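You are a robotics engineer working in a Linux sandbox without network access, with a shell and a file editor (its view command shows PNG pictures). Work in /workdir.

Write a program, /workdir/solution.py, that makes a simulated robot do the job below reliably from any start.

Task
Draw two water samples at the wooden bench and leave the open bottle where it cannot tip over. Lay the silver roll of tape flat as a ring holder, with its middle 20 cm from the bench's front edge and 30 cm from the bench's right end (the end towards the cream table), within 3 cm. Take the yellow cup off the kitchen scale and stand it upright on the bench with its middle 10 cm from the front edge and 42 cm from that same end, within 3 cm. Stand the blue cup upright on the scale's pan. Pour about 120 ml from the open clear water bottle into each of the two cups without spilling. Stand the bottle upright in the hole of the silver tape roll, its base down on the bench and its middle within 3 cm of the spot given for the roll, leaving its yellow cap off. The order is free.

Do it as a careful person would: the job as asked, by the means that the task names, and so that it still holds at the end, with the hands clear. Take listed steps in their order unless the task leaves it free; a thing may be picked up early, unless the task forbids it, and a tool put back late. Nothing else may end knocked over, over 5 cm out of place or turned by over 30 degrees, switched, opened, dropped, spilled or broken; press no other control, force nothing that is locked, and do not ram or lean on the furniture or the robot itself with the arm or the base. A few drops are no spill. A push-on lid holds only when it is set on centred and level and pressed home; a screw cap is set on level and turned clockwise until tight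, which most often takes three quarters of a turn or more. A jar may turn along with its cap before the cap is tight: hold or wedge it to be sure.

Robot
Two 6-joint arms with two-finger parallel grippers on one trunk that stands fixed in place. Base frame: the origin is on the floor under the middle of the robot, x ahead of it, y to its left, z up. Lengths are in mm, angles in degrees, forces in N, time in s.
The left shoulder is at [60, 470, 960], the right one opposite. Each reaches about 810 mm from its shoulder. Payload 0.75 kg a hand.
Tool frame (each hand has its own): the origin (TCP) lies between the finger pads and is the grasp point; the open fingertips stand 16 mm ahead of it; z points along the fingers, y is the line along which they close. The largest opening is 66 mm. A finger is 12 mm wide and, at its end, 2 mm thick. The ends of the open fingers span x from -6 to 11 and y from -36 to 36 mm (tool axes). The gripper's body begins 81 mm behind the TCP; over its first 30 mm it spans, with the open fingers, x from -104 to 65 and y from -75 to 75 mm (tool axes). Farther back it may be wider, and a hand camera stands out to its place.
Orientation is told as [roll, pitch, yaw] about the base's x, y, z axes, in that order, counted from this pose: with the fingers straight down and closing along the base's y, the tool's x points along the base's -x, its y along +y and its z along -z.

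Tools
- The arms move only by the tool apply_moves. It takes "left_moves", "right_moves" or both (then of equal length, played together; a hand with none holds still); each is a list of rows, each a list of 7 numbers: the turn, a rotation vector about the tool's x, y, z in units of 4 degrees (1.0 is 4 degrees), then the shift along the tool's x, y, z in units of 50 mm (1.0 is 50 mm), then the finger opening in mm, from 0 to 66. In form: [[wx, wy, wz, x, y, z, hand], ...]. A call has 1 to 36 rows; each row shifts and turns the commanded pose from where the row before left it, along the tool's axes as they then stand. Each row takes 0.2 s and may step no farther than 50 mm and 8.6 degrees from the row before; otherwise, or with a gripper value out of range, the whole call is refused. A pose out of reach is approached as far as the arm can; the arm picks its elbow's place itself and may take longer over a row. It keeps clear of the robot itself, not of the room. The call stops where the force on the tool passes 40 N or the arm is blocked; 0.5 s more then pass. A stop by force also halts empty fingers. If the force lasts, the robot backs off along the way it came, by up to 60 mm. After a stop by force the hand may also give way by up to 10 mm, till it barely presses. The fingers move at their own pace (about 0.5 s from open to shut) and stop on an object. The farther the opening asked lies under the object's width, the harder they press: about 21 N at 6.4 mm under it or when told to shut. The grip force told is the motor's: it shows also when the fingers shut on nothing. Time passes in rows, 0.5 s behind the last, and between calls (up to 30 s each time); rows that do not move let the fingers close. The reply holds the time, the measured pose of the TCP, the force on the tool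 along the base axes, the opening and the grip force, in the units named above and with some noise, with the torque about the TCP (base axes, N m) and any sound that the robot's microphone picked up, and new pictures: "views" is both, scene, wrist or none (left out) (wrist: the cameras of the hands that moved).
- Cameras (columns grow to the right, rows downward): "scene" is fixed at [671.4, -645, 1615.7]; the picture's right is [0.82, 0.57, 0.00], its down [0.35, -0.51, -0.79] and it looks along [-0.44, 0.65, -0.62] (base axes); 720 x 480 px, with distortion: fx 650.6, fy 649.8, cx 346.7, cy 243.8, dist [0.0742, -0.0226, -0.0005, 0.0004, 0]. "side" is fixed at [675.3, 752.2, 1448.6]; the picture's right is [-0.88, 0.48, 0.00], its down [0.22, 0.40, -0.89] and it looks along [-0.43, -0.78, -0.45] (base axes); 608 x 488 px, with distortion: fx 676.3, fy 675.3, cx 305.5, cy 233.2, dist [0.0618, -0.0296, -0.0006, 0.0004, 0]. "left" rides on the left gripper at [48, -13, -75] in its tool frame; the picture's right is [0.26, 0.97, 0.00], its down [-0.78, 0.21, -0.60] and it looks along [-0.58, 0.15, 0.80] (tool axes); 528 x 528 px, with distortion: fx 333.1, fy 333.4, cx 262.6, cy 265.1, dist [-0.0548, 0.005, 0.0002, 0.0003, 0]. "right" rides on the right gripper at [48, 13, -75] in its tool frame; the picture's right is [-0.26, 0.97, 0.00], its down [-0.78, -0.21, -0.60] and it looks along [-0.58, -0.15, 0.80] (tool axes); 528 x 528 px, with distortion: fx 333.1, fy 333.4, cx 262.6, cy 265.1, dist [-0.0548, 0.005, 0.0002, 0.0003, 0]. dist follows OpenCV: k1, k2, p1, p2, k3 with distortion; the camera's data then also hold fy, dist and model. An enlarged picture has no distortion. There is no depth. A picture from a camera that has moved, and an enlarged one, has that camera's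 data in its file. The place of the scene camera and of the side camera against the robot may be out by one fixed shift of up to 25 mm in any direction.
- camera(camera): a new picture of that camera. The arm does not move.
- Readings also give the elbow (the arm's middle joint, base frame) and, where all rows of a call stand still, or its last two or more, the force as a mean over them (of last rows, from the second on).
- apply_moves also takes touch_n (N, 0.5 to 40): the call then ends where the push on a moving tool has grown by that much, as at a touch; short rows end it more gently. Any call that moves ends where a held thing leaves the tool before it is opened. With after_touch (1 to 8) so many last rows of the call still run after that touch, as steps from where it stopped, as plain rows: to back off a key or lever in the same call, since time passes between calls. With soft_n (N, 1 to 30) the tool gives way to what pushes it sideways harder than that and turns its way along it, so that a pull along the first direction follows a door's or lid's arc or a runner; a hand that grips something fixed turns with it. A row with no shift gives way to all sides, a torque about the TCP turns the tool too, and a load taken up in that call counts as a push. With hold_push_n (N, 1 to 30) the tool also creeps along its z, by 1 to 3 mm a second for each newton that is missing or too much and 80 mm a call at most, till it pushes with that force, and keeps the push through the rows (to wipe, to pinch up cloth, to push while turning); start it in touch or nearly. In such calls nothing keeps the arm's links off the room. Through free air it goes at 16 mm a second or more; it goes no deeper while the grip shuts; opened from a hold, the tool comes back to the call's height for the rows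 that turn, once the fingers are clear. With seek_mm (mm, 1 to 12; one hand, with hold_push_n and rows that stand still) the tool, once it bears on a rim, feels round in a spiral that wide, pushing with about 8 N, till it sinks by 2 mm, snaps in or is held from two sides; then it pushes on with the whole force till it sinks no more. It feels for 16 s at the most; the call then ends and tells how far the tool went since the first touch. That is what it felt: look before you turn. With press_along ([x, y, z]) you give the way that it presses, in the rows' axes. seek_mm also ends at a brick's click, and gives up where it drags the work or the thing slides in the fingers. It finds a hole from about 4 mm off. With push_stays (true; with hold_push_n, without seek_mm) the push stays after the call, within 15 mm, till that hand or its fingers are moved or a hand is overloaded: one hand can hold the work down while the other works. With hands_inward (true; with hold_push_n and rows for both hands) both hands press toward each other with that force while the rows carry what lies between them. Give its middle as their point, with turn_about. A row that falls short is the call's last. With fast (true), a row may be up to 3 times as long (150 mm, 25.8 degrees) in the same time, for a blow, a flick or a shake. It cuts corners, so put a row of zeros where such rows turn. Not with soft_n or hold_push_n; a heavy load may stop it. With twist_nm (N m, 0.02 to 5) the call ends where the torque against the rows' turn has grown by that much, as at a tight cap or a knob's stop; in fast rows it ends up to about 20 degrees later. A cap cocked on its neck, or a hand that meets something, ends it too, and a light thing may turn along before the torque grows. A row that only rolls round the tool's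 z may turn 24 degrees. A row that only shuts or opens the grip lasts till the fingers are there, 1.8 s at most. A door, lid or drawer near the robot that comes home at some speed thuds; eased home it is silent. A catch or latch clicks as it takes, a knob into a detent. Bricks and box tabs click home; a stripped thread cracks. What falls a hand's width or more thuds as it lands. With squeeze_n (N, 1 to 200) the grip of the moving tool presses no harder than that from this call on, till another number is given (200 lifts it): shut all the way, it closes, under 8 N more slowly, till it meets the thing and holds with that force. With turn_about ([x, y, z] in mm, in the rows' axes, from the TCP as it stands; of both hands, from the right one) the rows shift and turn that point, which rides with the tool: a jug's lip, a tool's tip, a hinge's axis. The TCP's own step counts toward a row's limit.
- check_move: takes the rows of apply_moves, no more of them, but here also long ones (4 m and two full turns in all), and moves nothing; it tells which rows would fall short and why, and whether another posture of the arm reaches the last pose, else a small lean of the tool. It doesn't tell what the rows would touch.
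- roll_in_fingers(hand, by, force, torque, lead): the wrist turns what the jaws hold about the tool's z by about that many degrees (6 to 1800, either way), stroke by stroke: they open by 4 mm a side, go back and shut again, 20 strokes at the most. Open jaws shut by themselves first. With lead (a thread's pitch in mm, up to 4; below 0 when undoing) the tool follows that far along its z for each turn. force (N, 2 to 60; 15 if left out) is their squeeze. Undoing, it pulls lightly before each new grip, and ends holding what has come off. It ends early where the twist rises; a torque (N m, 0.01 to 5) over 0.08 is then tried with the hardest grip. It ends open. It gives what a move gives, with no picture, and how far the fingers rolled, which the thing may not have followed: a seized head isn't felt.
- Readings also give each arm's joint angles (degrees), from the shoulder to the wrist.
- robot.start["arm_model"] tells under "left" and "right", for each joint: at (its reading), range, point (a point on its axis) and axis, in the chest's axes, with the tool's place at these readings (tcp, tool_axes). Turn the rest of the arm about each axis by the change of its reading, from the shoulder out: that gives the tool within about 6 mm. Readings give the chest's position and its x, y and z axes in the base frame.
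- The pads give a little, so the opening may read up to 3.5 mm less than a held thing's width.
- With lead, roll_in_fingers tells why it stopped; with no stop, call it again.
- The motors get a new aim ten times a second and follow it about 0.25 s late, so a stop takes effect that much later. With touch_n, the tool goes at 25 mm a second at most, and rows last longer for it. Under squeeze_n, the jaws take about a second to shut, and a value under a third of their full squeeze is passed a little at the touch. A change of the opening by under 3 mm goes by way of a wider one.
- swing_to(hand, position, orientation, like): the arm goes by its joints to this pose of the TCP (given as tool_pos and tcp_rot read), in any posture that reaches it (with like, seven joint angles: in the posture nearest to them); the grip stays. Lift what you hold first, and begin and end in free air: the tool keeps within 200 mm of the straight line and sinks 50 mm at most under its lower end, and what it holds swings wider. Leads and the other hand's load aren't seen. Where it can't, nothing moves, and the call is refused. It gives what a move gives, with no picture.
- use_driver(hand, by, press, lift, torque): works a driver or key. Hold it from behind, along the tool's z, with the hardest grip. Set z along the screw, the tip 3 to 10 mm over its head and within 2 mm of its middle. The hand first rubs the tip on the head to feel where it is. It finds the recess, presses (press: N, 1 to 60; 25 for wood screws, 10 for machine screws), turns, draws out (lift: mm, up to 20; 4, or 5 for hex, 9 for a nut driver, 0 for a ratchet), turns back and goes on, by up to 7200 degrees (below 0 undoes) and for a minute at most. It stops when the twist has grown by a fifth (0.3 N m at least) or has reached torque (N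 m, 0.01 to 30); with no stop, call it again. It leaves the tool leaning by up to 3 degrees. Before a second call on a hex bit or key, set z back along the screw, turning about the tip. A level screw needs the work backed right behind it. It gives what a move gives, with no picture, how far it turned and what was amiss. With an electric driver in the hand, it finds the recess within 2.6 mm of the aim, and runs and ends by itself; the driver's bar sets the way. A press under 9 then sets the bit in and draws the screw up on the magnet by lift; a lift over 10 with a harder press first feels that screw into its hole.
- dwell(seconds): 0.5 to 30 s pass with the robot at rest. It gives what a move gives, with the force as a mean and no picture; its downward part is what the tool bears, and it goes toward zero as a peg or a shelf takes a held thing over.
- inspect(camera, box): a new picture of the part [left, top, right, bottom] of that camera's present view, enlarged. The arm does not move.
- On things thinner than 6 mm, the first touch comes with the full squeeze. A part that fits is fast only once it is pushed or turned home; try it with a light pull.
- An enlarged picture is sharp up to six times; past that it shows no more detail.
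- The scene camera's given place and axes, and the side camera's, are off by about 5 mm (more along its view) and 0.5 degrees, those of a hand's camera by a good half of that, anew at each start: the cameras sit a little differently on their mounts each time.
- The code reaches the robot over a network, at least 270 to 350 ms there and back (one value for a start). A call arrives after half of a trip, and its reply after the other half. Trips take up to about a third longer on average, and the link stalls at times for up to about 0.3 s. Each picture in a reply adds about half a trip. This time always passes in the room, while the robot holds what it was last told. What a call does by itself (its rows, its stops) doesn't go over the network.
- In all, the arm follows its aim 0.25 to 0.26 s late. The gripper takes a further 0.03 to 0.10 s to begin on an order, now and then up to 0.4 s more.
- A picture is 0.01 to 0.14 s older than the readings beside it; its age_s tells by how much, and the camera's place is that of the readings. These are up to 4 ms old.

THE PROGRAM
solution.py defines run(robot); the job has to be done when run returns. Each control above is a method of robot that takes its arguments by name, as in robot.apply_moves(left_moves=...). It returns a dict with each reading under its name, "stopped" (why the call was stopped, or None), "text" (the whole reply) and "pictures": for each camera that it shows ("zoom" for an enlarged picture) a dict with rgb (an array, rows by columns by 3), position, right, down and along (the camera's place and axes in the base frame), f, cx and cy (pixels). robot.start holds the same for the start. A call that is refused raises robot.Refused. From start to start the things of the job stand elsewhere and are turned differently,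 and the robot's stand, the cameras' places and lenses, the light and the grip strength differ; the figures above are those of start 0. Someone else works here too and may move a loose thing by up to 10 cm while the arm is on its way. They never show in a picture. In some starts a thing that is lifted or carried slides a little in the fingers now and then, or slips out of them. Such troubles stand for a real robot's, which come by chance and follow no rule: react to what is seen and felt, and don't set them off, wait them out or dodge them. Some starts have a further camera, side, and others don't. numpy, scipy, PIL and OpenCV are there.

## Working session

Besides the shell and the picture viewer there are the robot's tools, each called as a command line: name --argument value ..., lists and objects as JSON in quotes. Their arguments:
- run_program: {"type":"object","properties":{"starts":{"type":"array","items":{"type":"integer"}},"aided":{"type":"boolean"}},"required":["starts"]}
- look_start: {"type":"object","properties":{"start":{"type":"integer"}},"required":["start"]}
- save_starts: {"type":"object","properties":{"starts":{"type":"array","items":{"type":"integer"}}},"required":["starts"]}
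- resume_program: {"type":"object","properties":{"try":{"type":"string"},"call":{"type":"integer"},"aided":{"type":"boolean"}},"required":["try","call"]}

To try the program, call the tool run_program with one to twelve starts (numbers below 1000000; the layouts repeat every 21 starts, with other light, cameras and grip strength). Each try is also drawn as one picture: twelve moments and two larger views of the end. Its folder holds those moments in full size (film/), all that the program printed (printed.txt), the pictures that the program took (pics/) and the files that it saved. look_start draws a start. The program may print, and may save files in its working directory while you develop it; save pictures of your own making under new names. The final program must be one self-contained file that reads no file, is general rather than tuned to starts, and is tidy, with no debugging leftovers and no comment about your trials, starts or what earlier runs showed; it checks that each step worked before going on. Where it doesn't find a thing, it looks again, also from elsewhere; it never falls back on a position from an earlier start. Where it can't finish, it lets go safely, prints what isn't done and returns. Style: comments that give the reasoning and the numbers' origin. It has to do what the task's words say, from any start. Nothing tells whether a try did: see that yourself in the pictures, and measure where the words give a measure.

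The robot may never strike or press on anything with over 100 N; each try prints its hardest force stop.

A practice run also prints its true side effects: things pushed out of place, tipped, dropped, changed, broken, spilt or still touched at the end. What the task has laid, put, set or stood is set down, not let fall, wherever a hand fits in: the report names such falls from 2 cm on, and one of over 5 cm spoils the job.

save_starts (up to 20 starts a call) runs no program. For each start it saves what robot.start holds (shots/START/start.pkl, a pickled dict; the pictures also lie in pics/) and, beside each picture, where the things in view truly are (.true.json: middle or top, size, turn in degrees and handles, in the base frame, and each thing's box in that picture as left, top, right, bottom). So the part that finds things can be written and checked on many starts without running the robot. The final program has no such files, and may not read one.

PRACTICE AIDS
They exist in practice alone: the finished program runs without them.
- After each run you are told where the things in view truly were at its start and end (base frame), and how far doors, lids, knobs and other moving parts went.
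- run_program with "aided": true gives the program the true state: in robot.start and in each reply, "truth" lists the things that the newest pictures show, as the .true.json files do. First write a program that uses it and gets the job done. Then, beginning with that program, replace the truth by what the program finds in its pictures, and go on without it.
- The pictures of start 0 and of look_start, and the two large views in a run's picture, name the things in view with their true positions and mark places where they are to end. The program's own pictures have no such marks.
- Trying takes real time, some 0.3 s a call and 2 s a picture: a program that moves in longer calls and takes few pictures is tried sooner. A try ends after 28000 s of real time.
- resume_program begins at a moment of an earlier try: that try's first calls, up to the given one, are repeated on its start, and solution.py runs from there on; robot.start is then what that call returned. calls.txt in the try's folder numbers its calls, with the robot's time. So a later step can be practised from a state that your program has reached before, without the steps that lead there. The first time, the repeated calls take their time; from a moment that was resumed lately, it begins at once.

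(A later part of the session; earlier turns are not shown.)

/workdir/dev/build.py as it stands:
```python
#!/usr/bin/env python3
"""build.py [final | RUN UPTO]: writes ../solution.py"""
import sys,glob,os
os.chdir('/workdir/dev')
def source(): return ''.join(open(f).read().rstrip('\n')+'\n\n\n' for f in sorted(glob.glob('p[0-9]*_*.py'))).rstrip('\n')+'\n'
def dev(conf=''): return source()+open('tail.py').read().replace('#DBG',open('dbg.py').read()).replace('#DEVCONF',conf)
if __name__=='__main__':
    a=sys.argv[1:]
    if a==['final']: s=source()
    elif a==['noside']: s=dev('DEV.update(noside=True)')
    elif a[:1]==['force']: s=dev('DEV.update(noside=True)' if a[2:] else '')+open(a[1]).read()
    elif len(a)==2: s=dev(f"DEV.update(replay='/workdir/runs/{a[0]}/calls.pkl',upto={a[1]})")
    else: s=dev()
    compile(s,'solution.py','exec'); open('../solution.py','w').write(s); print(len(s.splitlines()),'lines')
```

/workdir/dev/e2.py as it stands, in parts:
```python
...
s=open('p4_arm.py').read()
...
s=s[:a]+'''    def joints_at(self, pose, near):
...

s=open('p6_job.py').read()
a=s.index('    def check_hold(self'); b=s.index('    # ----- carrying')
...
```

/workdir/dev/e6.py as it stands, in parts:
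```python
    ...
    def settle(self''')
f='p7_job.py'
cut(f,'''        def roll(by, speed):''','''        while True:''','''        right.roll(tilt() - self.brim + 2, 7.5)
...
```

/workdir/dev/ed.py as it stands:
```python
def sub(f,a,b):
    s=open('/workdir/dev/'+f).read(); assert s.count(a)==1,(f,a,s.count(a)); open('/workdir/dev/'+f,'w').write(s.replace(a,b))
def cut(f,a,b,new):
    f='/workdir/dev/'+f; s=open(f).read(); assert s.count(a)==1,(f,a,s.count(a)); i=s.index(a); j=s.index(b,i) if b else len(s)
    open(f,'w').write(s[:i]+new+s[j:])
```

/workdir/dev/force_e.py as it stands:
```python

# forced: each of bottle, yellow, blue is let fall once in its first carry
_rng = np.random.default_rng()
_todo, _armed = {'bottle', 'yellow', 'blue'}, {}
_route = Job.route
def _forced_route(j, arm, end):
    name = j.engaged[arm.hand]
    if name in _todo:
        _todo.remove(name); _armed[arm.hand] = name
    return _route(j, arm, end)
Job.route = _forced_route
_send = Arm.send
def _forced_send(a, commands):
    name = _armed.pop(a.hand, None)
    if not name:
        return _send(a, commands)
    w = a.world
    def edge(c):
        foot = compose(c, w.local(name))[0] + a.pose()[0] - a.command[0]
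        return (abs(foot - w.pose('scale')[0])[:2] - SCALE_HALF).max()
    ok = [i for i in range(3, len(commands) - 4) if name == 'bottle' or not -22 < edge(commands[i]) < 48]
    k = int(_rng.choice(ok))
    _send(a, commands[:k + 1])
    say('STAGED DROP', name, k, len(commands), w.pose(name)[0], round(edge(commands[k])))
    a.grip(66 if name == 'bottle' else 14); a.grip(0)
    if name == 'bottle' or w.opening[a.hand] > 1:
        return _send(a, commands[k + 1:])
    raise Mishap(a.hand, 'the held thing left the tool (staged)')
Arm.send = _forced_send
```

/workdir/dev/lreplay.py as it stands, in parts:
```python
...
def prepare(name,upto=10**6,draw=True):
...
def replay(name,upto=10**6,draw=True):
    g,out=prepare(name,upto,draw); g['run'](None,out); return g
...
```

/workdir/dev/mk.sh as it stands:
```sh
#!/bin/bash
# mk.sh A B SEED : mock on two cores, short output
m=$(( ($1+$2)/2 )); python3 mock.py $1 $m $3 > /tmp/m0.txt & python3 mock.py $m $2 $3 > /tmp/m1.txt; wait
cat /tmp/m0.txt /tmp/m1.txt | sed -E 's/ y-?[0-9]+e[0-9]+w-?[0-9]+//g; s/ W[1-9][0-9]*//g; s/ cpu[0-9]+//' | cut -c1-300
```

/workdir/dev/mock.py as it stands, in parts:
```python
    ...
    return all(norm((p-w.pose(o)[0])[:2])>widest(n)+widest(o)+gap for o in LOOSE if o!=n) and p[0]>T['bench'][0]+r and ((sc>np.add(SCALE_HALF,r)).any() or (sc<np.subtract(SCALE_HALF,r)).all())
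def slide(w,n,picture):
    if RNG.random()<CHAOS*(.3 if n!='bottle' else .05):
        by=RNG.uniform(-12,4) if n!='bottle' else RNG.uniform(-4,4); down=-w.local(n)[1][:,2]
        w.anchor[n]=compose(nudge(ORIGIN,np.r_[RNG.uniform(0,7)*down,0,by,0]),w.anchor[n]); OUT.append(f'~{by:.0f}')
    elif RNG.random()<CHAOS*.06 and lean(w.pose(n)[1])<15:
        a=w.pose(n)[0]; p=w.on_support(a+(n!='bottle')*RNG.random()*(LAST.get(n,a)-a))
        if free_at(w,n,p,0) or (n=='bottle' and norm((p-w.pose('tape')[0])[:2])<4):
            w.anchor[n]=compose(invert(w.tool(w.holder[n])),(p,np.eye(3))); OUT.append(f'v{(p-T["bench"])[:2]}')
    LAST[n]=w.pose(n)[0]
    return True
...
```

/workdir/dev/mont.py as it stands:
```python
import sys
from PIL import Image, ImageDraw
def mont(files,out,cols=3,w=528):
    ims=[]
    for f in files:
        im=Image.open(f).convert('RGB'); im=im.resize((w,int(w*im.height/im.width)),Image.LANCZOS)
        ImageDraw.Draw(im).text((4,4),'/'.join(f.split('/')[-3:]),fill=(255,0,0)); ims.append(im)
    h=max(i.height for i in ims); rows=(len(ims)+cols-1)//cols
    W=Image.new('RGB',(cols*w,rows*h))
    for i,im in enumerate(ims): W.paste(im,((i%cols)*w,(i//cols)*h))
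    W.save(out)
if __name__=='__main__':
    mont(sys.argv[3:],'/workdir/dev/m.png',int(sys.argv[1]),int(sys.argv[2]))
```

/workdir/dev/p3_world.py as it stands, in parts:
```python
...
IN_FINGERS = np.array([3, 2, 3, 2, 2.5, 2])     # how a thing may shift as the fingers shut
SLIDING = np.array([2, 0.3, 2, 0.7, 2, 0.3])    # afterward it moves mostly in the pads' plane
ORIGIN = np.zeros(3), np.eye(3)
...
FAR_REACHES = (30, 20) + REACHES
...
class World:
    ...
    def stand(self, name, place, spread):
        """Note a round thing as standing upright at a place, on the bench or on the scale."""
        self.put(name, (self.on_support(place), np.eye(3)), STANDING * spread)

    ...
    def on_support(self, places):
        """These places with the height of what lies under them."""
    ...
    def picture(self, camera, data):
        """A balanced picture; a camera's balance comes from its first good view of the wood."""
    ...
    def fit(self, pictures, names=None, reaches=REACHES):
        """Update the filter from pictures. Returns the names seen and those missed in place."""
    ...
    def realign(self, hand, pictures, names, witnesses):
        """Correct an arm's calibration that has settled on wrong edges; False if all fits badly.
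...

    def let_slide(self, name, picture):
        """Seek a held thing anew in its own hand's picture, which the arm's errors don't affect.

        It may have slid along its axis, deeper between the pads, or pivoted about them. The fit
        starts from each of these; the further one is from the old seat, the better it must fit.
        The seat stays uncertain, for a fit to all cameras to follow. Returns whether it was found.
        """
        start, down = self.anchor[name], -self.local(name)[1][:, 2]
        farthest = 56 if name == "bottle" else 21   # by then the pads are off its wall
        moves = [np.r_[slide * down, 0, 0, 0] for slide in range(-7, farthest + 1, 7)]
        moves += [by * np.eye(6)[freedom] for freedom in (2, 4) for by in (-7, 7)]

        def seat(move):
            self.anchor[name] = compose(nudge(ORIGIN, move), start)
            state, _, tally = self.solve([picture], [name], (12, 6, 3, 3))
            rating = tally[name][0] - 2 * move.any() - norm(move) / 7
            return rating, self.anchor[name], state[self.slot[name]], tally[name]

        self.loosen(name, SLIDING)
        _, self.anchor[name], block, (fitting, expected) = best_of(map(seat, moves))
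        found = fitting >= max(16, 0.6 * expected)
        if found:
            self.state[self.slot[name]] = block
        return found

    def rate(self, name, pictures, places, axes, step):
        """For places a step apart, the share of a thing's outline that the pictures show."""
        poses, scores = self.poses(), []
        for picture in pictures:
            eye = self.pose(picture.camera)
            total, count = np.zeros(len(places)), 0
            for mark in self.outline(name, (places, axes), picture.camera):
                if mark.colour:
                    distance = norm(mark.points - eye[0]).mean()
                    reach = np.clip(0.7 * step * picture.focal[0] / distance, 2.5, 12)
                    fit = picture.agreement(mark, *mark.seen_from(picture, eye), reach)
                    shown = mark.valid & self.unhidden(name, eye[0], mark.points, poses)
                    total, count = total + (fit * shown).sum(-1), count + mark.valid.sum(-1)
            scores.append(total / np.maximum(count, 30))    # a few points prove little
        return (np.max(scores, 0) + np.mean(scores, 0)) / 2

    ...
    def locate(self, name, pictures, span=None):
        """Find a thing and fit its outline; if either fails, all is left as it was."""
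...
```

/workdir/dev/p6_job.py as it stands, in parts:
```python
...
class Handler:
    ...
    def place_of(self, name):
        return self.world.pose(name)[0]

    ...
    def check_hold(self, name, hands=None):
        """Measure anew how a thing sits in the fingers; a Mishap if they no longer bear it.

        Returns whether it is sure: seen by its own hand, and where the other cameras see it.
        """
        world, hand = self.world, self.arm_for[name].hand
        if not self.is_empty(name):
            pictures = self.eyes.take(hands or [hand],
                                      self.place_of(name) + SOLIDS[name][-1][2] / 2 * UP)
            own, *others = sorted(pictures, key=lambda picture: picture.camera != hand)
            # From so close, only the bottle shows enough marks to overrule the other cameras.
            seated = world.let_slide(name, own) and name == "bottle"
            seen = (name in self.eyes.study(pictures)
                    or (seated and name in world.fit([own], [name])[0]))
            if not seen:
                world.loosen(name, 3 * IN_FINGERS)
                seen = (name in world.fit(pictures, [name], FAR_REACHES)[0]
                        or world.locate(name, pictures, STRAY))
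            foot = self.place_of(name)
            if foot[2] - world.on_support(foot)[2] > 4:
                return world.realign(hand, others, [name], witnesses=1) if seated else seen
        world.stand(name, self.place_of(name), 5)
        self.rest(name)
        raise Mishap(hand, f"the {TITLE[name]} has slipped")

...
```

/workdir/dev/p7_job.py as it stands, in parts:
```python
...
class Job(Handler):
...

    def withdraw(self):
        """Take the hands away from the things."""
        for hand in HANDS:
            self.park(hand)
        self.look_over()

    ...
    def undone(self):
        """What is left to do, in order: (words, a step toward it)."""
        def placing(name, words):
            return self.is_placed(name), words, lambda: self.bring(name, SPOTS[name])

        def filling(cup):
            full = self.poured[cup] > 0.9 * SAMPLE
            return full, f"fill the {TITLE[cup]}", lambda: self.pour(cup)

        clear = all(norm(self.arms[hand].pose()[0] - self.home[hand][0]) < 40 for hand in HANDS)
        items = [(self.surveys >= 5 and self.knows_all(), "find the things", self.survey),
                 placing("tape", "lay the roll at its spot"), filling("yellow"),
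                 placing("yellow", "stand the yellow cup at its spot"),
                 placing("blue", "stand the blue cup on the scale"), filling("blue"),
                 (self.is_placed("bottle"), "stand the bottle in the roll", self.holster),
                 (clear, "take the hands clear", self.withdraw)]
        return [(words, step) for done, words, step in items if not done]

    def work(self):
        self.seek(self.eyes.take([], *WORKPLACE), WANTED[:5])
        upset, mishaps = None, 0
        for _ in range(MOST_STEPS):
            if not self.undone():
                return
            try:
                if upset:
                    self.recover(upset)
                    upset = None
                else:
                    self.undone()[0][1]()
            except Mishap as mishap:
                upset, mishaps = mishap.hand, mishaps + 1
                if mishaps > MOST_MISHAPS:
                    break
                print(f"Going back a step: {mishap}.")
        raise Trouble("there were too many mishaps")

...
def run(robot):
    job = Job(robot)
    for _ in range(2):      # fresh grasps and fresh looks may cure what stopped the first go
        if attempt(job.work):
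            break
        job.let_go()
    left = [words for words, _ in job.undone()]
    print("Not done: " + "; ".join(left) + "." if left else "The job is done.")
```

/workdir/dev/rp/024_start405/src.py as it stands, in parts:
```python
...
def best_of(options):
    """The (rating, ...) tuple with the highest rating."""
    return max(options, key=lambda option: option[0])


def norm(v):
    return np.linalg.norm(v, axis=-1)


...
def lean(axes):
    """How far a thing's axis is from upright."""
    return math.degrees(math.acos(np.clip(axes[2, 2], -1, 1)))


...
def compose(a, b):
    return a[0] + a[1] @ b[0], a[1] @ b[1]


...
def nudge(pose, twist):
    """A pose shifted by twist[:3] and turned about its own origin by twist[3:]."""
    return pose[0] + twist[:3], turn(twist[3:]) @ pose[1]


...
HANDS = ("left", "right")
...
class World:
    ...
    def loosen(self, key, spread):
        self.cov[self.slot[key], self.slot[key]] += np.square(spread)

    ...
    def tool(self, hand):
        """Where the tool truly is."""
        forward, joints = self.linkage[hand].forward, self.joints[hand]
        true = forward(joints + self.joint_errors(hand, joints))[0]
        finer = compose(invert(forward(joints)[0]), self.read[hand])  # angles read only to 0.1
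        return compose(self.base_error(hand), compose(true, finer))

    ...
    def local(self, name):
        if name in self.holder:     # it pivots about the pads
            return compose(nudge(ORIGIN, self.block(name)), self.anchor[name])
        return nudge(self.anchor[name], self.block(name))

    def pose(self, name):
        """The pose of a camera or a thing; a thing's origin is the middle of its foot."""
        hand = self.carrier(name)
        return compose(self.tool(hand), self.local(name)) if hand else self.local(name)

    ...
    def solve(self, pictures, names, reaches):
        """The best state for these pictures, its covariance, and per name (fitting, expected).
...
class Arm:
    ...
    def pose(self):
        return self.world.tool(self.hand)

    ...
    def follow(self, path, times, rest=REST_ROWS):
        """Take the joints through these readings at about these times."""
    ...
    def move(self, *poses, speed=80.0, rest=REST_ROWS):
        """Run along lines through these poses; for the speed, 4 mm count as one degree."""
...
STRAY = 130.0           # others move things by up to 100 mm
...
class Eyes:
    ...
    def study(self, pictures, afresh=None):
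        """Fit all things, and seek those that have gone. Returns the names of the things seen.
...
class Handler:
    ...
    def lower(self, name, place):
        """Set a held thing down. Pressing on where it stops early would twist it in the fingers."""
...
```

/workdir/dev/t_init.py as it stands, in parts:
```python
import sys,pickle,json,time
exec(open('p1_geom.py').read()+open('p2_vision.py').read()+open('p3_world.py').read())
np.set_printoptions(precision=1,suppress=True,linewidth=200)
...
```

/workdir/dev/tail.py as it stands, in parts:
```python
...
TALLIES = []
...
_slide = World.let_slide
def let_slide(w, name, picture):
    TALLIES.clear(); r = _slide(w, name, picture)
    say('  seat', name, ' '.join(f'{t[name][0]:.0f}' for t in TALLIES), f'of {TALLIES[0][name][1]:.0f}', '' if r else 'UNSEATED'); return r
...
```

```bash
cd /workdir/dev; awk '$1>=74 && $1<=88' rp/033_start517/log.txt | cut -c1-200; echo; awk '$1>=74 && $1<=88' ../runs/033_start517/log.txt | grep -v move| cut -c1-200; python3 - <<'E'
import lreplay,numpy as np
g=lreplay.replay('035_start444',79,draw=False)
L=g['load_log']('/workdir/runs/035_start444/calls.pkl')
for n in (71,76,77,78,79,85,87,125,127):
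    t=L[n][2].get('truth')
    if isinstance(t,dict): t=[x for v in t.values() for x in v] if not 'things' in t else t['things']
    print(n,[x for x in t if 'water' in str(x).lower() and 'cap' not in x.get('name','')])
print(g['JOB'].world.tool('right'))
E
```

```text
 77   152s   seat bottle 50 47 44 33 32 13 11 13 11 11 19 46 47 46 of 55 
 77   152s   check right [right]   
 77   152s   fit [right,scene,side] seen tape,yellow,blue,bottle,scale  bottle@[93.8 -0.6 14.4] foot[507.8 -72.8 928.4] lean1.2
 77   152s   check right [scene,side] bo4/22  
 77   152s   route -> [[ 500.  -76. 1035.]y34d4,[ 515.  -55. 1035.]y36d4,[ 530.  -34. 1035.]y38d4,[ 530.  -34. 1035.]y38d4]
 82   158s   seat bottle 44 46 44 34 34 14 13 8 17 17 49 42 44 48 of 53 
 82   158s   check left [left] ta4/4,ye47/48,bl10/10,sc47/49  
 82   158s   check right [right]   
 82   158s   fit [left,right,scene,side] seen tape,yellow,blue,bottle,scale  bottle@[94.7 -0.3 12.8] foot[532.4 -26.4 944.3] lean0.9
 82   158s   check right [left,scene,side] bo33/51 -> bo46/49  REALIGNED [ 0.3 -0.7 -7.5]
 88   168s   seat bottle 44 38 44 35 26 15 14 13 18 17 40 42 44 29 of 56 
 88   168s   check left [left] ta2/2,ye47/48,bl9/9,sc40/42  
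 88   168s   check right [right] ta1/1,ye1/1,sc2/3  
 88   168s   fit [left,right,scene,side] seen tape,yellow,bottle,scale  bottle@[93.4 -1.2 15.1] foot[591.9 -92.  991.8] lean62.0
 88   168s   check right [left,scene,side] bo50/50  

 77   152s   seat bottle 47 50 44 33 32 19 46 47 46 of 61 
 77   152s   check right [right]   
 77   152s   fit [right,scene,side] seen tape,yellow,blue,bottle,scale  bottle@[98.3 -0.2 12.3] foot[503.  -74.3 915.8] lean0.5
 77   152s   check right [scene,side] bo18/18  
 77   152s   route -> [[ 499.  -75. 1036.]y34d5,[ 514.  -52. 1036.]y36d4,[ 530.  -29. 1036.]y38d4,[ 530.  -29. 1036.]y38d4]
 82   158s   seat bottle 47 48 43 34 33 40 47 46 49 of 61 
 82   158s   check left [left] ta3/3,ye47/48,bl10/10,sc48/50  
 82   158s   check right [right]   
 82   158s   fit [left,right,scene,side] seen tape,yellow,blue,bottle,scale  bottle@[98.4 -0.2 12. ] foot[531.7 -27.  937.1] lean0.9
 82   158s   check right [left,scene,side] bo46/49  
 88   168s   seat bottle 45 45 38 35 29 46 38 46 29 of 57 
 88   168s   check left [left] ta2/2,ye47/48,bl9/9,sc40/42  
 88   168s   check right [right] sc2/3  
 88   168s   fit [left,right,scene,side] seen tape,yellow,bottle,scale  bottle@[98.6 -0.1 12. ] foot[590.9 -92.9 991.4] lean61.8
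 88   168s   check right [left,scene,side] bo50/50  
71 [{'name': 'full water bottle', 'centre': [495.0, -68.0, 1022.0], 'size': [64.0, 64.0, 213.0], 'yaw': -71.0, 'tilt': 0, 'foot_top_z': [915.0, 1128.0]}]
76 [{'name': 'full water bottle', 'centre': [513.0, -47.0, 1009.0], 'size': [64.0, 64.0, 213.0], 'yaw': -64.0, 'tilt': 10, 'foot_top_z': [898.0, 1119.0]}]
77 [{'name': 'full water bottle', 'centre': [513.0, -47.0, 1009.0], 'size': [64.0, 64.0, 213.0], 'yaw': -64.0, 'tilt': 10, 'foot_top_z': [898.0, 1119.0]}]
78 [{'name': 'full water bottle', 'centre': [513.0, -47.0, 1009.0], 'size': [64.0, 64.0, 213.0], 'yaw': -64.0, 'tilt': 10, 'foot_top_z': [898.0, 1119.0]}]
79 [{'name': 'full water bottle', 'centre': [513.0, -47.0, 1009.0], 'size': [64.0, 64.0, 213.0], 'yaw': -64.0, 'tilt': 10, 'foot_top_z': [898.0, 1119.0]}]
85 [{'name': 'full water bottle', 'centre': [526.0, -75.0, 1012.0], 'size': [64.0, 64.0, 213.0], 'yaw': -68.0, 'tilt': 63, 'foot_top_z': [934.0, 1090.0]}]
87 [{'name': 'full water bottle', 'centre': [526.0, -75.0, 1012.0], 'size': [64.0, 64.0, 213.0], 'yaw': -68.0, 'tilt': 63, 'foot_top_z': [933.0, 1090.0]}]
125 [{'name': 'full water bottle', 'centre': [477.0, -148.0, 1030.0], 'size': [64.0, 64.0, 213.0], 'yaw': -67.0, 'tilt': 17, 'foot_top_z': [917.0, 1143.0]}]
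127 [{'name': 'full water bottle', 'centre': [477.0, -148.0, 1030.0], 'size': [64.0, 64.0, 213.0], 'yaw': -67.0, 'tilt': 17, 'foot_top_z': [917.0, 1143.0]}]
(array([ 516.3,  -43. , 1039.1]), array([[-0.1, -0.5,  0.9],
       [-0. ,  0.9,  0.5],
       [-1. , -0. , -0.1]]))
```

```bash
cd /workdir/dev; export OMP_NUM_THREADS=1 OPENBLAS_NUM_THREADS=1; python3 - <<'E'
from ed import sub, cut
sub('p3_world.py', '''        moves = [np.r_[slide * down, 0, 0, 0] for slide in range(-7, farthest + 1, 7)]
''', '''        moves = [np.r_[slide * down, 0, 0, 0] for slide in (*range(0, farthest + 1, 7), -7)]
''')
E
python3 lreplay.py 035_start444 87; grep -A8 "^ 87.*seat" rp/035_start444/log.txt | cut -c1-200; cd rp/035_start444/ov; python3 /workdir/dev/mont.py 3 528 071_right.jpg 079_right.jpg 087_right.jpg
```

```text
 87   158s   seat bottle 33 30 22 24 27 27 31 18 25 32 26 26 21 32 of 62 UNSEATED
 87   158s   check left [left] ye48/48,bl8/8,sc40/42  
 87   158s   check right [right] ye0/8,sc2/4  
 87   158s   fit [left,right,scene,side] seen yellow,blue,scale,bench MISSED ['bottle']  
 87   158s   fit [left,right,scene,side] seen bottle bottle=[ 574.4 -157.8  962.9] bottle@[143.   -6.2  -0.4] foot[ 574.4 -157.8  962.9] lean62.9
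 87   158s END cpu 18 tape[ 448.9 -200.8  900. ] yellow[448.6  67.8 918. ] blue[290.7  38.8 900. ] bottle[ 574.4 -157.8  962.9] scale[451.   67.9 900. ] bench[ 246.9 -499.1  900. ]
 87   158s left mount [-1.6  1.2  5.  -0.   0.   0. ] off [-0.2 -0.4  0.3  1.2 -0.7  2.5] give [0. 0. 0. 0. 0. 0.] base [-0.4 -0.3 -0.1 -0.  -0.   0. ]
 87   158s right mount [-3.9 -3.5  0.2 -0.1  0.2 -0.1] off [-0.7 -0.1  0.2  1.2  0.5 -2.8] give [ 0.  -0.1  0.4  0.4  0.5 -0. ] base [ 0.8  0.   2.3 -0.  -0.  -0. ]
```

View /workdir/dev/m.png

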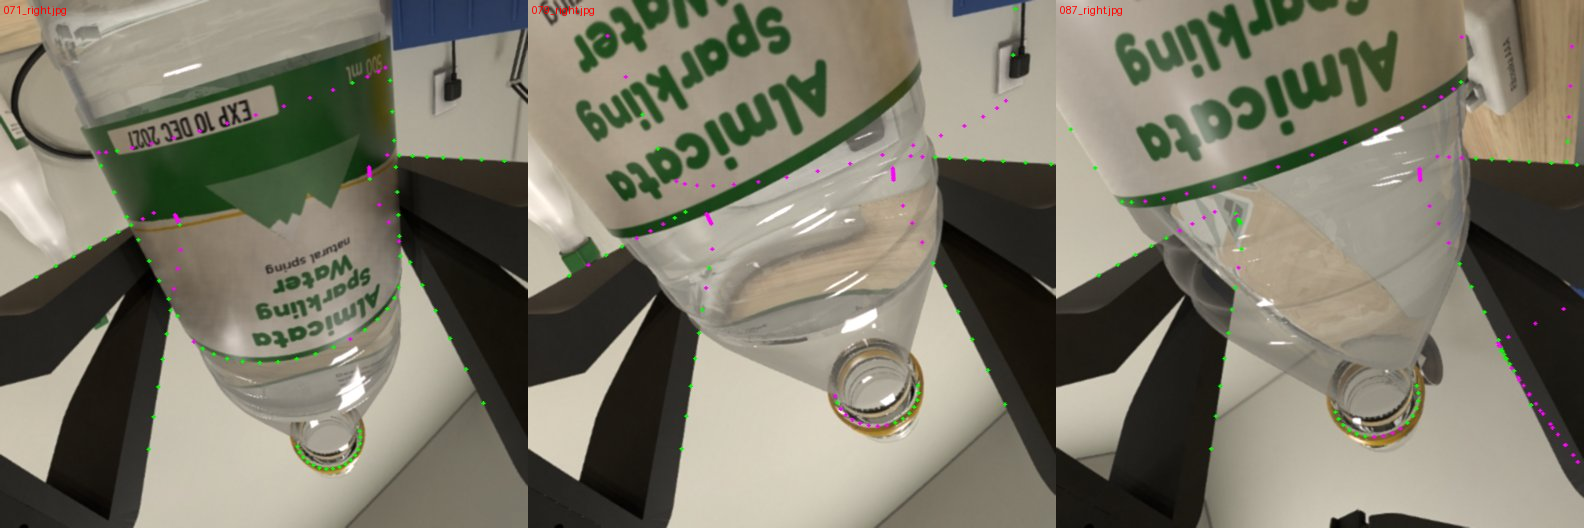

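```bash
cd /workdir/dev; export OMP_NUM_THREADS=1 OPENBLAS_NUM_THREADS=1; cat > e13.py <<'E'
import lreplay,numpy as np,copy,sys
run,n=sys.argv[1],int(sys.argv[2])
g,out=lreplay.prepare(run,n,False)
W=g['World']; E=g['Eyes']; keep={}
take=E.take
def t(s,*a,**k):
    r=take(s,*a,**k); keep['p']=r; w=s.world; keep['w']=copy.deepcopy((w.state,w.cov,w.slot,w.anchor,w.holder,w.load)); return r
E.take=t
g['run'](None,out); w=g['JOB'].world; P=keep['p']
for cams in (['left','right','scene','side'],['left','scene','side'],['left','scene'],['scene','side'],['scene']):
  for k in (3,5,7):
    w.state,w.cov,w.slot,w.anchor,w.holder,w.load=copy.deepcopy(keep['w'])
    w.loosen('bottle',np.array([3*k,6,9,6,7.5,6]))
    ps=[p for p in P if p.camera in cams]
    st,cov,tal=w.solve(ps,['bottle'],g['FAR_REACHES']); w.state=st
    p,R=w.pose('bottle'); a=(p+106.5*R[:,2]).round(),round(g['lean'](R)),w.local('bottle')[0].round()
    w.cov=cov; w.loosen('bottle',g['IN_FINGERS'])
    st,cov,t2=w.solve(P,['bottle'],g['REACHES']); w.state=st; p,R=w.pose('bottle')
    print(cams,k,tal['bottle'],*a,'then all',t2['bottle'],(p+106.5*R[:,2]).round(),round(g['lean'](R)))
E
python3 e13.py 035_start444 79; echo truth 513 -47 1009 tilt 10
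```

```text
['left', 'right', 'scene', 'side'] 3 [ 62. 144.] [ 515.  -45. 1046.] 11 [104. -12. -13.] then all [ 64. 144.] [ 515.  -44. 1046.] 11
['left', 'right', 'scene', 'side'] 5 [ 65. 143.] [ 515.  -45. 1045.] 11 [104. -12. -12.] then all [ 62. 144.] [ 515.  -45. 1046.] 11
['left', 'right', 'scene', 'side'] 7 [ 45. 129.] [515. -47. 977.] 16 [154. -27.  -0.] then all [ 55. 136.] [516. -47. 973.] 17
['left', 'scene', 'side'] 3 [28. 90.] [ 515.  -40. 1055.] 13 [ 89. -12. -13.] then all [ 65. 152.] [ 516.  -43. 1052.] 12
['left', 'scene', 'side'] 5 [30. 91.] [ 515.  -38. 1057.] 16 [ 86. -11. -17.] then all [ 50. 158.] [ 516.  -37. 1057.] 18
['left', 'scene', 'side'] 7 [ 59. 117.] [516. -52. 968.] 14 [174. -32.   0.] then all [ 58. 133.] [516. -53. 968.] 14
['left', 'scene'] 3 [ 9. 35.] [ 513.  -47. 1047.] 5 [98. -0. -8.] then all [ 53. 142.] [ 511.  -41. 1051.] 11
['left', 'scene'] 5 [ 4. 57.] [ 529.  -48. 1043.] 16 [ 99. -24. -11.] then all [ 39. 167.] [ 530.  -46. 1048.] 12
['left', 'scene'] 7 [29. 55.] [514. -51. 972.] 15 [170. -32.   2.] then all [ 56. 133.] [516. -52. 968.] 14
['scene', 'side'] 3 [26. 59.] [ 505.  -50. 1049.] 12 [93. -9. 14.] then all [ 55. 136.] [ 504.  -47. 1052.] 15
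['scene', 'side'] 5 [20. 59.] [ 507.  -47. 1051.] 8 [93. -5.  9.] then all [ 49. 127.] [ 506.  -49. 1051.] 13
['scene', 'side'] 7 [53. 70.] [ 512.  -51. 1009.] 10 [135. -22.  -2.] then all [123. 149.] [ 512.  -51. 1009.] 10
['scene'] 3 [ 1. 16.] [ 514.  -48. 1040.] 15 [100.   4.  30.] then all [ 42. 133.] [ 513.  -53. 1042.] 15
['scene'] 5 [ 3. 16.] [ 515.  -46. 1031.] 10 [112.   2.  24.] then all [ 67. 158.] [ 515.  -39. 1007.] 5
['scene'] 7 [ 6. 15.] [ 514.  -40. 1029.] 8 [115.  -8.  16.] then all [ 60. 143.] [ 515.  -44. 1009.] 17
truth 513 -47 1009 tilt 10
```

```bash
cd /workdir/dev; export OMP_NUM_THREADS=1 OPENBLAS_NUM_THREADS=1; python3 - <<'E'
s=open('e13.py').read().split('for cams in')[0]
s+='''
import time
for cams in (['left','right','scene','side'],['left','right','scene'],['right','scene','side'],['right','scene'],['right']):
  for k,reaches in ((1,(12,6,3,3)),(3,(12,6,3,3)),(3,g['FAR_REACHES'])):
    res=[]; t0=time.time()
    for slide in range(0,57,7):
        w.state,w.cov,w.slot,w.anchor,w.holder,w.load=copy.deepcopy(keep['w'])
        w.loosen('bottle',k*g['IN_FINGERS']); down=-w.local('bottle')[1][:,2]
        w.anchor['bottle']=g['compose']((slide*down,np.eye(3)),w.anchor['bottle'])
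        ps=[p for p in P if p.camera in cams]
        st,cov,tal=w.solve(ps,['bottle'],reaches); w.state=st
        p,R=w.pose('bottle'); res.append((*tal['bottle'].astype(int).tolist(),(p+106.5*R[:,2]).round(),round(g['lean'](R))))
    print(cams,k,len(reaches),[r[0] for r in res],max(res,key=lambda r:r[0]),round(time.time()-t0,1))
'''
open('e14.py','w').write(s)
E
python3 e14.py 035_start444 79; echo truth 513 -47 1009 tilt 10;  python3 e14.py 035_start444 87; echo truth 526 -75 1012 tilt 63
```

```text
['left', 'right', 'scene', 'side'] 1 4 [34, 32, 39, 35, 44, 40, 89, 67, 45] (89, 155, array([ 514.,  -50., 1009.]), 10) 0.9
['left', 'right', 'scene', 'side'] 3 4 [35, 36, 38, 88, 71, 79, 98, 106, 86] (106, 153, array([ 512.,  -51., 1009.]), 10) 0.9
['left', 'right', 'scene', 'side'] 3 7 [62, 61, 46, 124, 123, 122, 124, 124, 121] (124, 149, array([ 512.,  -51., 1009.]), 10) 1.5
['left', 'right', 'scene'] 1 4 [20, 19, 29, 27, 39, 49, 54, 28, 25] (54, 96, array([ 518.,  -45., 1009.]), 9) 0.7
['left', 'right', 'scene'] 3 4 [20, 20, 28, 26, 44, 50, 43, 76, 76] (76, 88, array([ 513.,  -50., 1009.]), 10) 0.7
['left', 'right', 'scene'] 3 7 [46, 38, 35, 76, 54, 75, 75, 76, 76] (76, 88, array([ 513.,  -50., 1009.]), 10) 1.1
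['right', 'scene', 'side'] 1 4 [27, 26, 43, 34, 46, 63, 46, 58, 22] (63, 105, array([ 513.,  -50., 1009.]), 9) 0.7
['right', 'scene', 'side'] 3 4 [30, 26, 38, 61, 63, 70, 63, 50, 68] (70, 108, array([ 513.,  -41., 1007.]), 5) 0.7
['right', 'scene', 'side'] 3 7 [51, 37, 39, 88, 84, 75, 87, 88, 87] (88, 104, array([ 512.,  -51., 1008.]), 10) 1.1
['right', 'scene'] 1 4 [14, 15, 25, 23, 26, 34, 20, 10, 4] (34, 50, array([ 522.,  -42., 1011.]), 10) 0.5
['right', 'scene'] 3 4 [10, 12, 31, 24, 32, 32, 21, 9, 6] (32, 52, array([ 519.,  -41., 1010.]), 9) 0.5
['right', 'scene'] 3 7 [34, 32, 30, 36, 25, 40, 30, 42, 23] (42, 49, array([ 525.,  -46., 1011.]), 13) 0.7
['right'] 1 4 [12, 17, 25, 24, 26, 22, 21, 10, 4] (26, 40, array([ 520.,  -41., 1012.]), 9) 0.3
['right'] 3 4 [13, 12, 31, 24, 24, 21, 20, 11, 6] (31, 56, array([ 520.,  -39., 1037.]), 6) 0.3
['right'] 3 7 [34, 33, 29, 18, 31, 32, 31, 33, 19] (34, 58, array([ 515.,  -44., 1041.]), 11) 0.5
truth 513 -47 1009 tilt 10
['left', 'right', 'scene', 'side'] 1 4 [67, 141, 139, 138, 140, 140, 140, 140, 140] (141, 165, array([ 526.,  -76., 1011.]), 63) 1.0
['left', 'right', 'scene', 'side'] 3 4 [138, 139, 139, 138, 140, 141, 139, 138, 140] (141, 164, array([ 526.,  -77., 1011.]), 63) 1.0
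['left', 'right', 'scene', 'side'] 3 7 [139, 140, 139, 139, 139, 139, 141, 140, 140] (141, 164, array([ 526.,  -77., 1011.]), 63) 1.6
['left', 'right', 'scene'] 1 4 [36, 102, 103, 103, 102, 102, 104, 104, 104] (104, 107, array([ 525.,  -76., 1012.]), 63) 0.7
['left', 'right', 'scene'] 3 4 [102, 103, 102, 104, 102, 102, 104, 102, 102] (104, 107, array([ 525.,  -76., 1012.]), 63) 0.7
['left', 'right', 'scene'] 3 7 [102, 102, 102, 104, 102, 104, 104, 104, 104] (104, 107, array([ 525.,  -76., 1012.]), 63) 1.1
['right', 'scene', 'side'] 1 4 [61, 107, 109, 111, 109, 109, 110, 109, 109] (111, 136, array([ 526.,  -77., 1011.]), 63) 0.8
['right', 'scene', 'side'] 3 4 [110, 110, 111, 110, 111, 110, 109, 111, 108] (111, 138, array([ 526.,  -76., 1011.]), 63) 0.8
['right', 'scene', 'side'] 3 7 [109, 110, 110, 110, 109, 109, 110, 109, 109] (110, 135, array([ 525.,  -77., 1011.]), 63) 1.2
['right', 'scene'] 1 4 [35, 75, 75, 74, 74, 74, 61, 52, 54] (75, 78, array([ 525.,  -76., 1012.]), 63) 0.5
['right', 'scene'] 3 4 [75, 74, 74, 74, 73, 74, 75, 52, 54] (75, 77, array([ 525.,  -76., 1012.]), 63) 0.5
['right', 'scene'] 3 7 [76, 74, 75, 75, 74, 75, 74, 75, 75] (76, 76, array([ 525.,  -76., 1012.]), 63) 0.8
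['right'] 1 4 [33, 30, 22, 23, 26, 27, 31, 19, 25] (33, 62, array([ 513.,  -37., 1027.]), 63) 0.3
['right'] 3 4 [33, 31, 22, 25, 24, 22, 31, 19, 25] (33, 62, array([ 513.,  -37., 1026.]), 63) 0.3
['right'] 3 7 [33, 32, 22, 19, 32, 30, 29, 32, 35] (35, 43, array([ 538.,  -58., 1016.]), 65) 0.5
truth 526 -75 1012 tilt 63
```

```bash
cd /workdir/dev; export OMP_NUM_THREADS=1 OPENBLAS_NUM_THREADS=1; python3 - <<'E'
from ed import sub, cut
cut('p3_world.py', '    def let_slide(', '    def rate(', '''    def let_slide(self, name, pictures, farthest=21, spread=SLIDING, reaches=(12, 6, 3, 3)):
        """Seek a held thing anew in the fingers. Returns whether it was found.

        It may have slid along its axis, deeper between the pads, or pivoted about them. The fit
        starts from each of these; the further one is from the old seat, the better it must fit.
        The seat stays uncertain, for a fit of the whole state to follow.
        """
        start, down = self.anchor[name], -self.local(name)[1][:, 2]
        moves = [np.r_[slide * down, 0, 0, 0] for slide in (*range(0, farthest + 1, 7), -7)]
        moves += [by * np.eye(6)[freedom] for freedom in (2, 4) for by in (-7, 7)]

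        def seat(move):
            self.anchor[name] = compose(nudge(ORIGIN, move), start)
            state, _, tally = self.solve(pictures, [name], reaches)
            rating = tally[name][0] - 2 * move.any() - norm(move) / 7
            return rating, self.anchor[name], state[self.slot[name]], tally[name]

        self.loosen(name, spread)
        _, anchor, block, (fitting, expected) = best_of(map(seat, moves))
        if fitting < max(16, 0.6 * expected):
            self.anchor[name] = start
            return False
        self.anchor[name], self.state[self.slot[name]] = anchor, block
        return True

''')
cut('p6_job.py', '            # From so close, only', '        world.stand(name, self.place_of(name), 5)', '''            # The arm's errors don't affect its own picture. But from so close, only the bottle
            # shows enough marks to overrule the other cameras.
            seated = world.let_slide(name, [own]) and name == "bottle"
            seen = (name in self.eyes.study(pictures)
                    or (seated and name in world.fit([own], [name])[0]))
            if not seen:    # it may have slid all the way down, and been knocked askew there
                world.let_slide(name, pictures, 56, 3 * IN_FINGERS, FAR_REACHES)
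                seen = name in world.fit(pictures, [name])[0] or world.locate(name, pictures, STRAY)
            foot, axes = world.pose(name)
            if foot[2] - world.on_support(foot)[2] > 4 or lean(axes) > 6:
                return world.realign(hand, others, [name], witnesses=1) if seated else seen
''')
sub('tail.py','''def let_slide(w, name, picture):
    TALLIES.clear(); r = _slide(w, name, picture)''','''def let_slide(w, name, *a):
    TALLIES.clear(); r = _slide(w, name, *a)''')
sub('mock.py','def slide(w,n,picture):','def slide(w,n,*a):')
sub('p7_job.py','''    for _ in range(2):      # fresh grasps and fresh looks may cure what stopped the first go
''','''    for _ in range(2):      # a fresh survey and fresh grasps may cure what stopped the first go
''')
E
grep -n "surveys" p7_job.py; python3 lreplay.py 035_start444 80; grep -A12 "^ 79.*seat" rp/035_start444/log.txt | cut -c1-200
```

```text
39:        self.surveys = 0
57:        if self.surveys == len(SURVEY):
60:        hand, place, yaw = SURVEY[self.surveys]
61:        self.surveys += 1
288:        items = [(self.surveys >= 5 and self.knows_all(), "find the things", self.survey),
 79   145s   seat bottle 12 11 16 15 12 14 10 12 13 of 61 UNSEATED
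 79   145s   check left [left] ye46/48,bl8/8,sc38/40  
 79   145s   check right [right]   
 79   145s   fit [left,right,scene,side] seen tape,yellow,blue,scale,bench MISSED ['bottle']  
 79   145s   seat bottle 63 62 46 124 123 123 124 124 122 63 40 58 45 67 of 145 
 79   145s   fit [left,right,scene,side] seen bottle bottle=[519.5 -67.  903.7] bottle@[138.8 -22.2  -0.8] foot[519.5 -67.  903.7] lean9.6
 80   150s >> put bottle [bench,[280,400]]
 80   150s   best_yaw -> -9.79
 80   150s END cpu 19 tape[ 448.8 -200.9  900. ] yellow[448.6  67.8 918. ] blue[290.6  38.6 900. ] bottle[521.4 -65.6 904.5] scale[451.   67.8 900. ] bench[ 246.8 -499.2  900. ]
 80   150s left mount [-1.6  1.2  5.  -0.   0.   0. ] off [-0.2 -0.4  0.3  1.2 -0.7  2.6] give [0. 0. 0. 0. 0. 0.] base [-0.4 -0.2 -0.2 -0.  -0.   0. ]
 80   150s right mount [-3.9 -3.5  0.2 -0.1  0.2 -0.1] off [-0.7 -0.1  0.2  1.1  0.5 -2.9] give [ 0.  -0.2  0.5  0.2  0.8  0. ] base [ 0.8 -0.   2.4 -0.  -0.  -0. ]
```

```bash
cd /workdir/dev; export OMP_NUM_THREADS=1 OPENBLAS_NUM_THREADS=1; python3 - <<'E'
from ed import sub, cut
sub('p7_job.py','''        clear = all(norm(self.arms[hand].pose()[0] - self.home[hand][0]) < 40 for hand in HANDS)
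''','')
sub('p7_job.py','(clear, "take the hands clear"','(self.hands_clear(), "take the hands clear"')
sub('p7_job.py','''    def withdraw(self):
''','''    def hands_clear(self):
        return all(norm(self.arms[hand].pose()[0] - self.home[hand][0]) < 40 for hand in HANDS)

    def withdraw(self):
''')
sub('p7_job.py','''    def work(self):
''','''    def work(self):
        """Take the first step that is left, again and again; a mishap is put right first."""
        if self.hands_clear():
            self.surveys = 0
''')
s=open('force_e.py').read()
s=s.replace("# forced: each of bottle, yellow, blue is let fall once in its first carry","# forced: yellow, blue let fall in the first carry, bottle in a random one of its carries")
s=s.replace('''    if name in _todo:
''','''    global _skip
    _skip -= name == 'bottle'
    if name in _todo and (name != 'bottle' or _skip < 0):
''').replace("_route = Job.route","_skip = int(_rng.integers(4))\n_route = Job.route")
s=s.replace("range(3, len(commands) - 4)","range(len(commands) // 2 if name == 'bottle' else 3, len(commands) - 2)")
open('force_f.py','w').write(s)
E
./mk.sh 0 21 | cut -c1-200 | head -5; python3 build.py force force_f.py; awk 'length>100' p[1-7]*.py
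```

```text
0 [ 298. -450.]  Sr Sl Sl Sr Sr |tape (15) r-1,88,43 |pour Sr Sr B-16,102,21 |holster |yellow (15) l1,58,-39 |blue (15) l1,66,-54 |pour |holster |withdraw Sr Sr {} wr24 234s 98c
1 [ 298. -450.]  Sr Sl Sl Sr Sr |tape (15) r-1,88,44 |pour Sr Sr B-8,102,13 |holster |yellow (15) l1,58,-39 |blue (15) l1,66,-54 |pour |holster |withdraw Sr Sr {} wr24 235s 98c
2 [ 248. -550.]  Sr Sl Sl Sr Sr |tape (15) r-1,88,32 |pour Sr Sr B-16,102,25 |holster |yellow (15) l1,42,-49 |blue (15) l1,50,-64 |pour |holster |withdraw Sr Sr {} wr29 236s 98c
3 [ 248. -500.]  Sr Sl Sl Sr Sr |tape (15) r-1,88,47 |pour Sr Sr B-8,102,20 |holster |yellow (15) l1,58,-46 |blue (15) l1,66,-62 |pour |holster |withdraw Sr Sr {} wr19 235s 98c
4 [ 248. -500.]  Sr Sl Sl Sr Sr |tape (15) r-1,88,48 |pour Sr Sr B-8,102,21 |holster |yellow (15) l1,58,-46 |blue (15) l1,66,-62 |pour |holster |withdraw Sr Sr {} wr19 237s 98c
2283 lines
```

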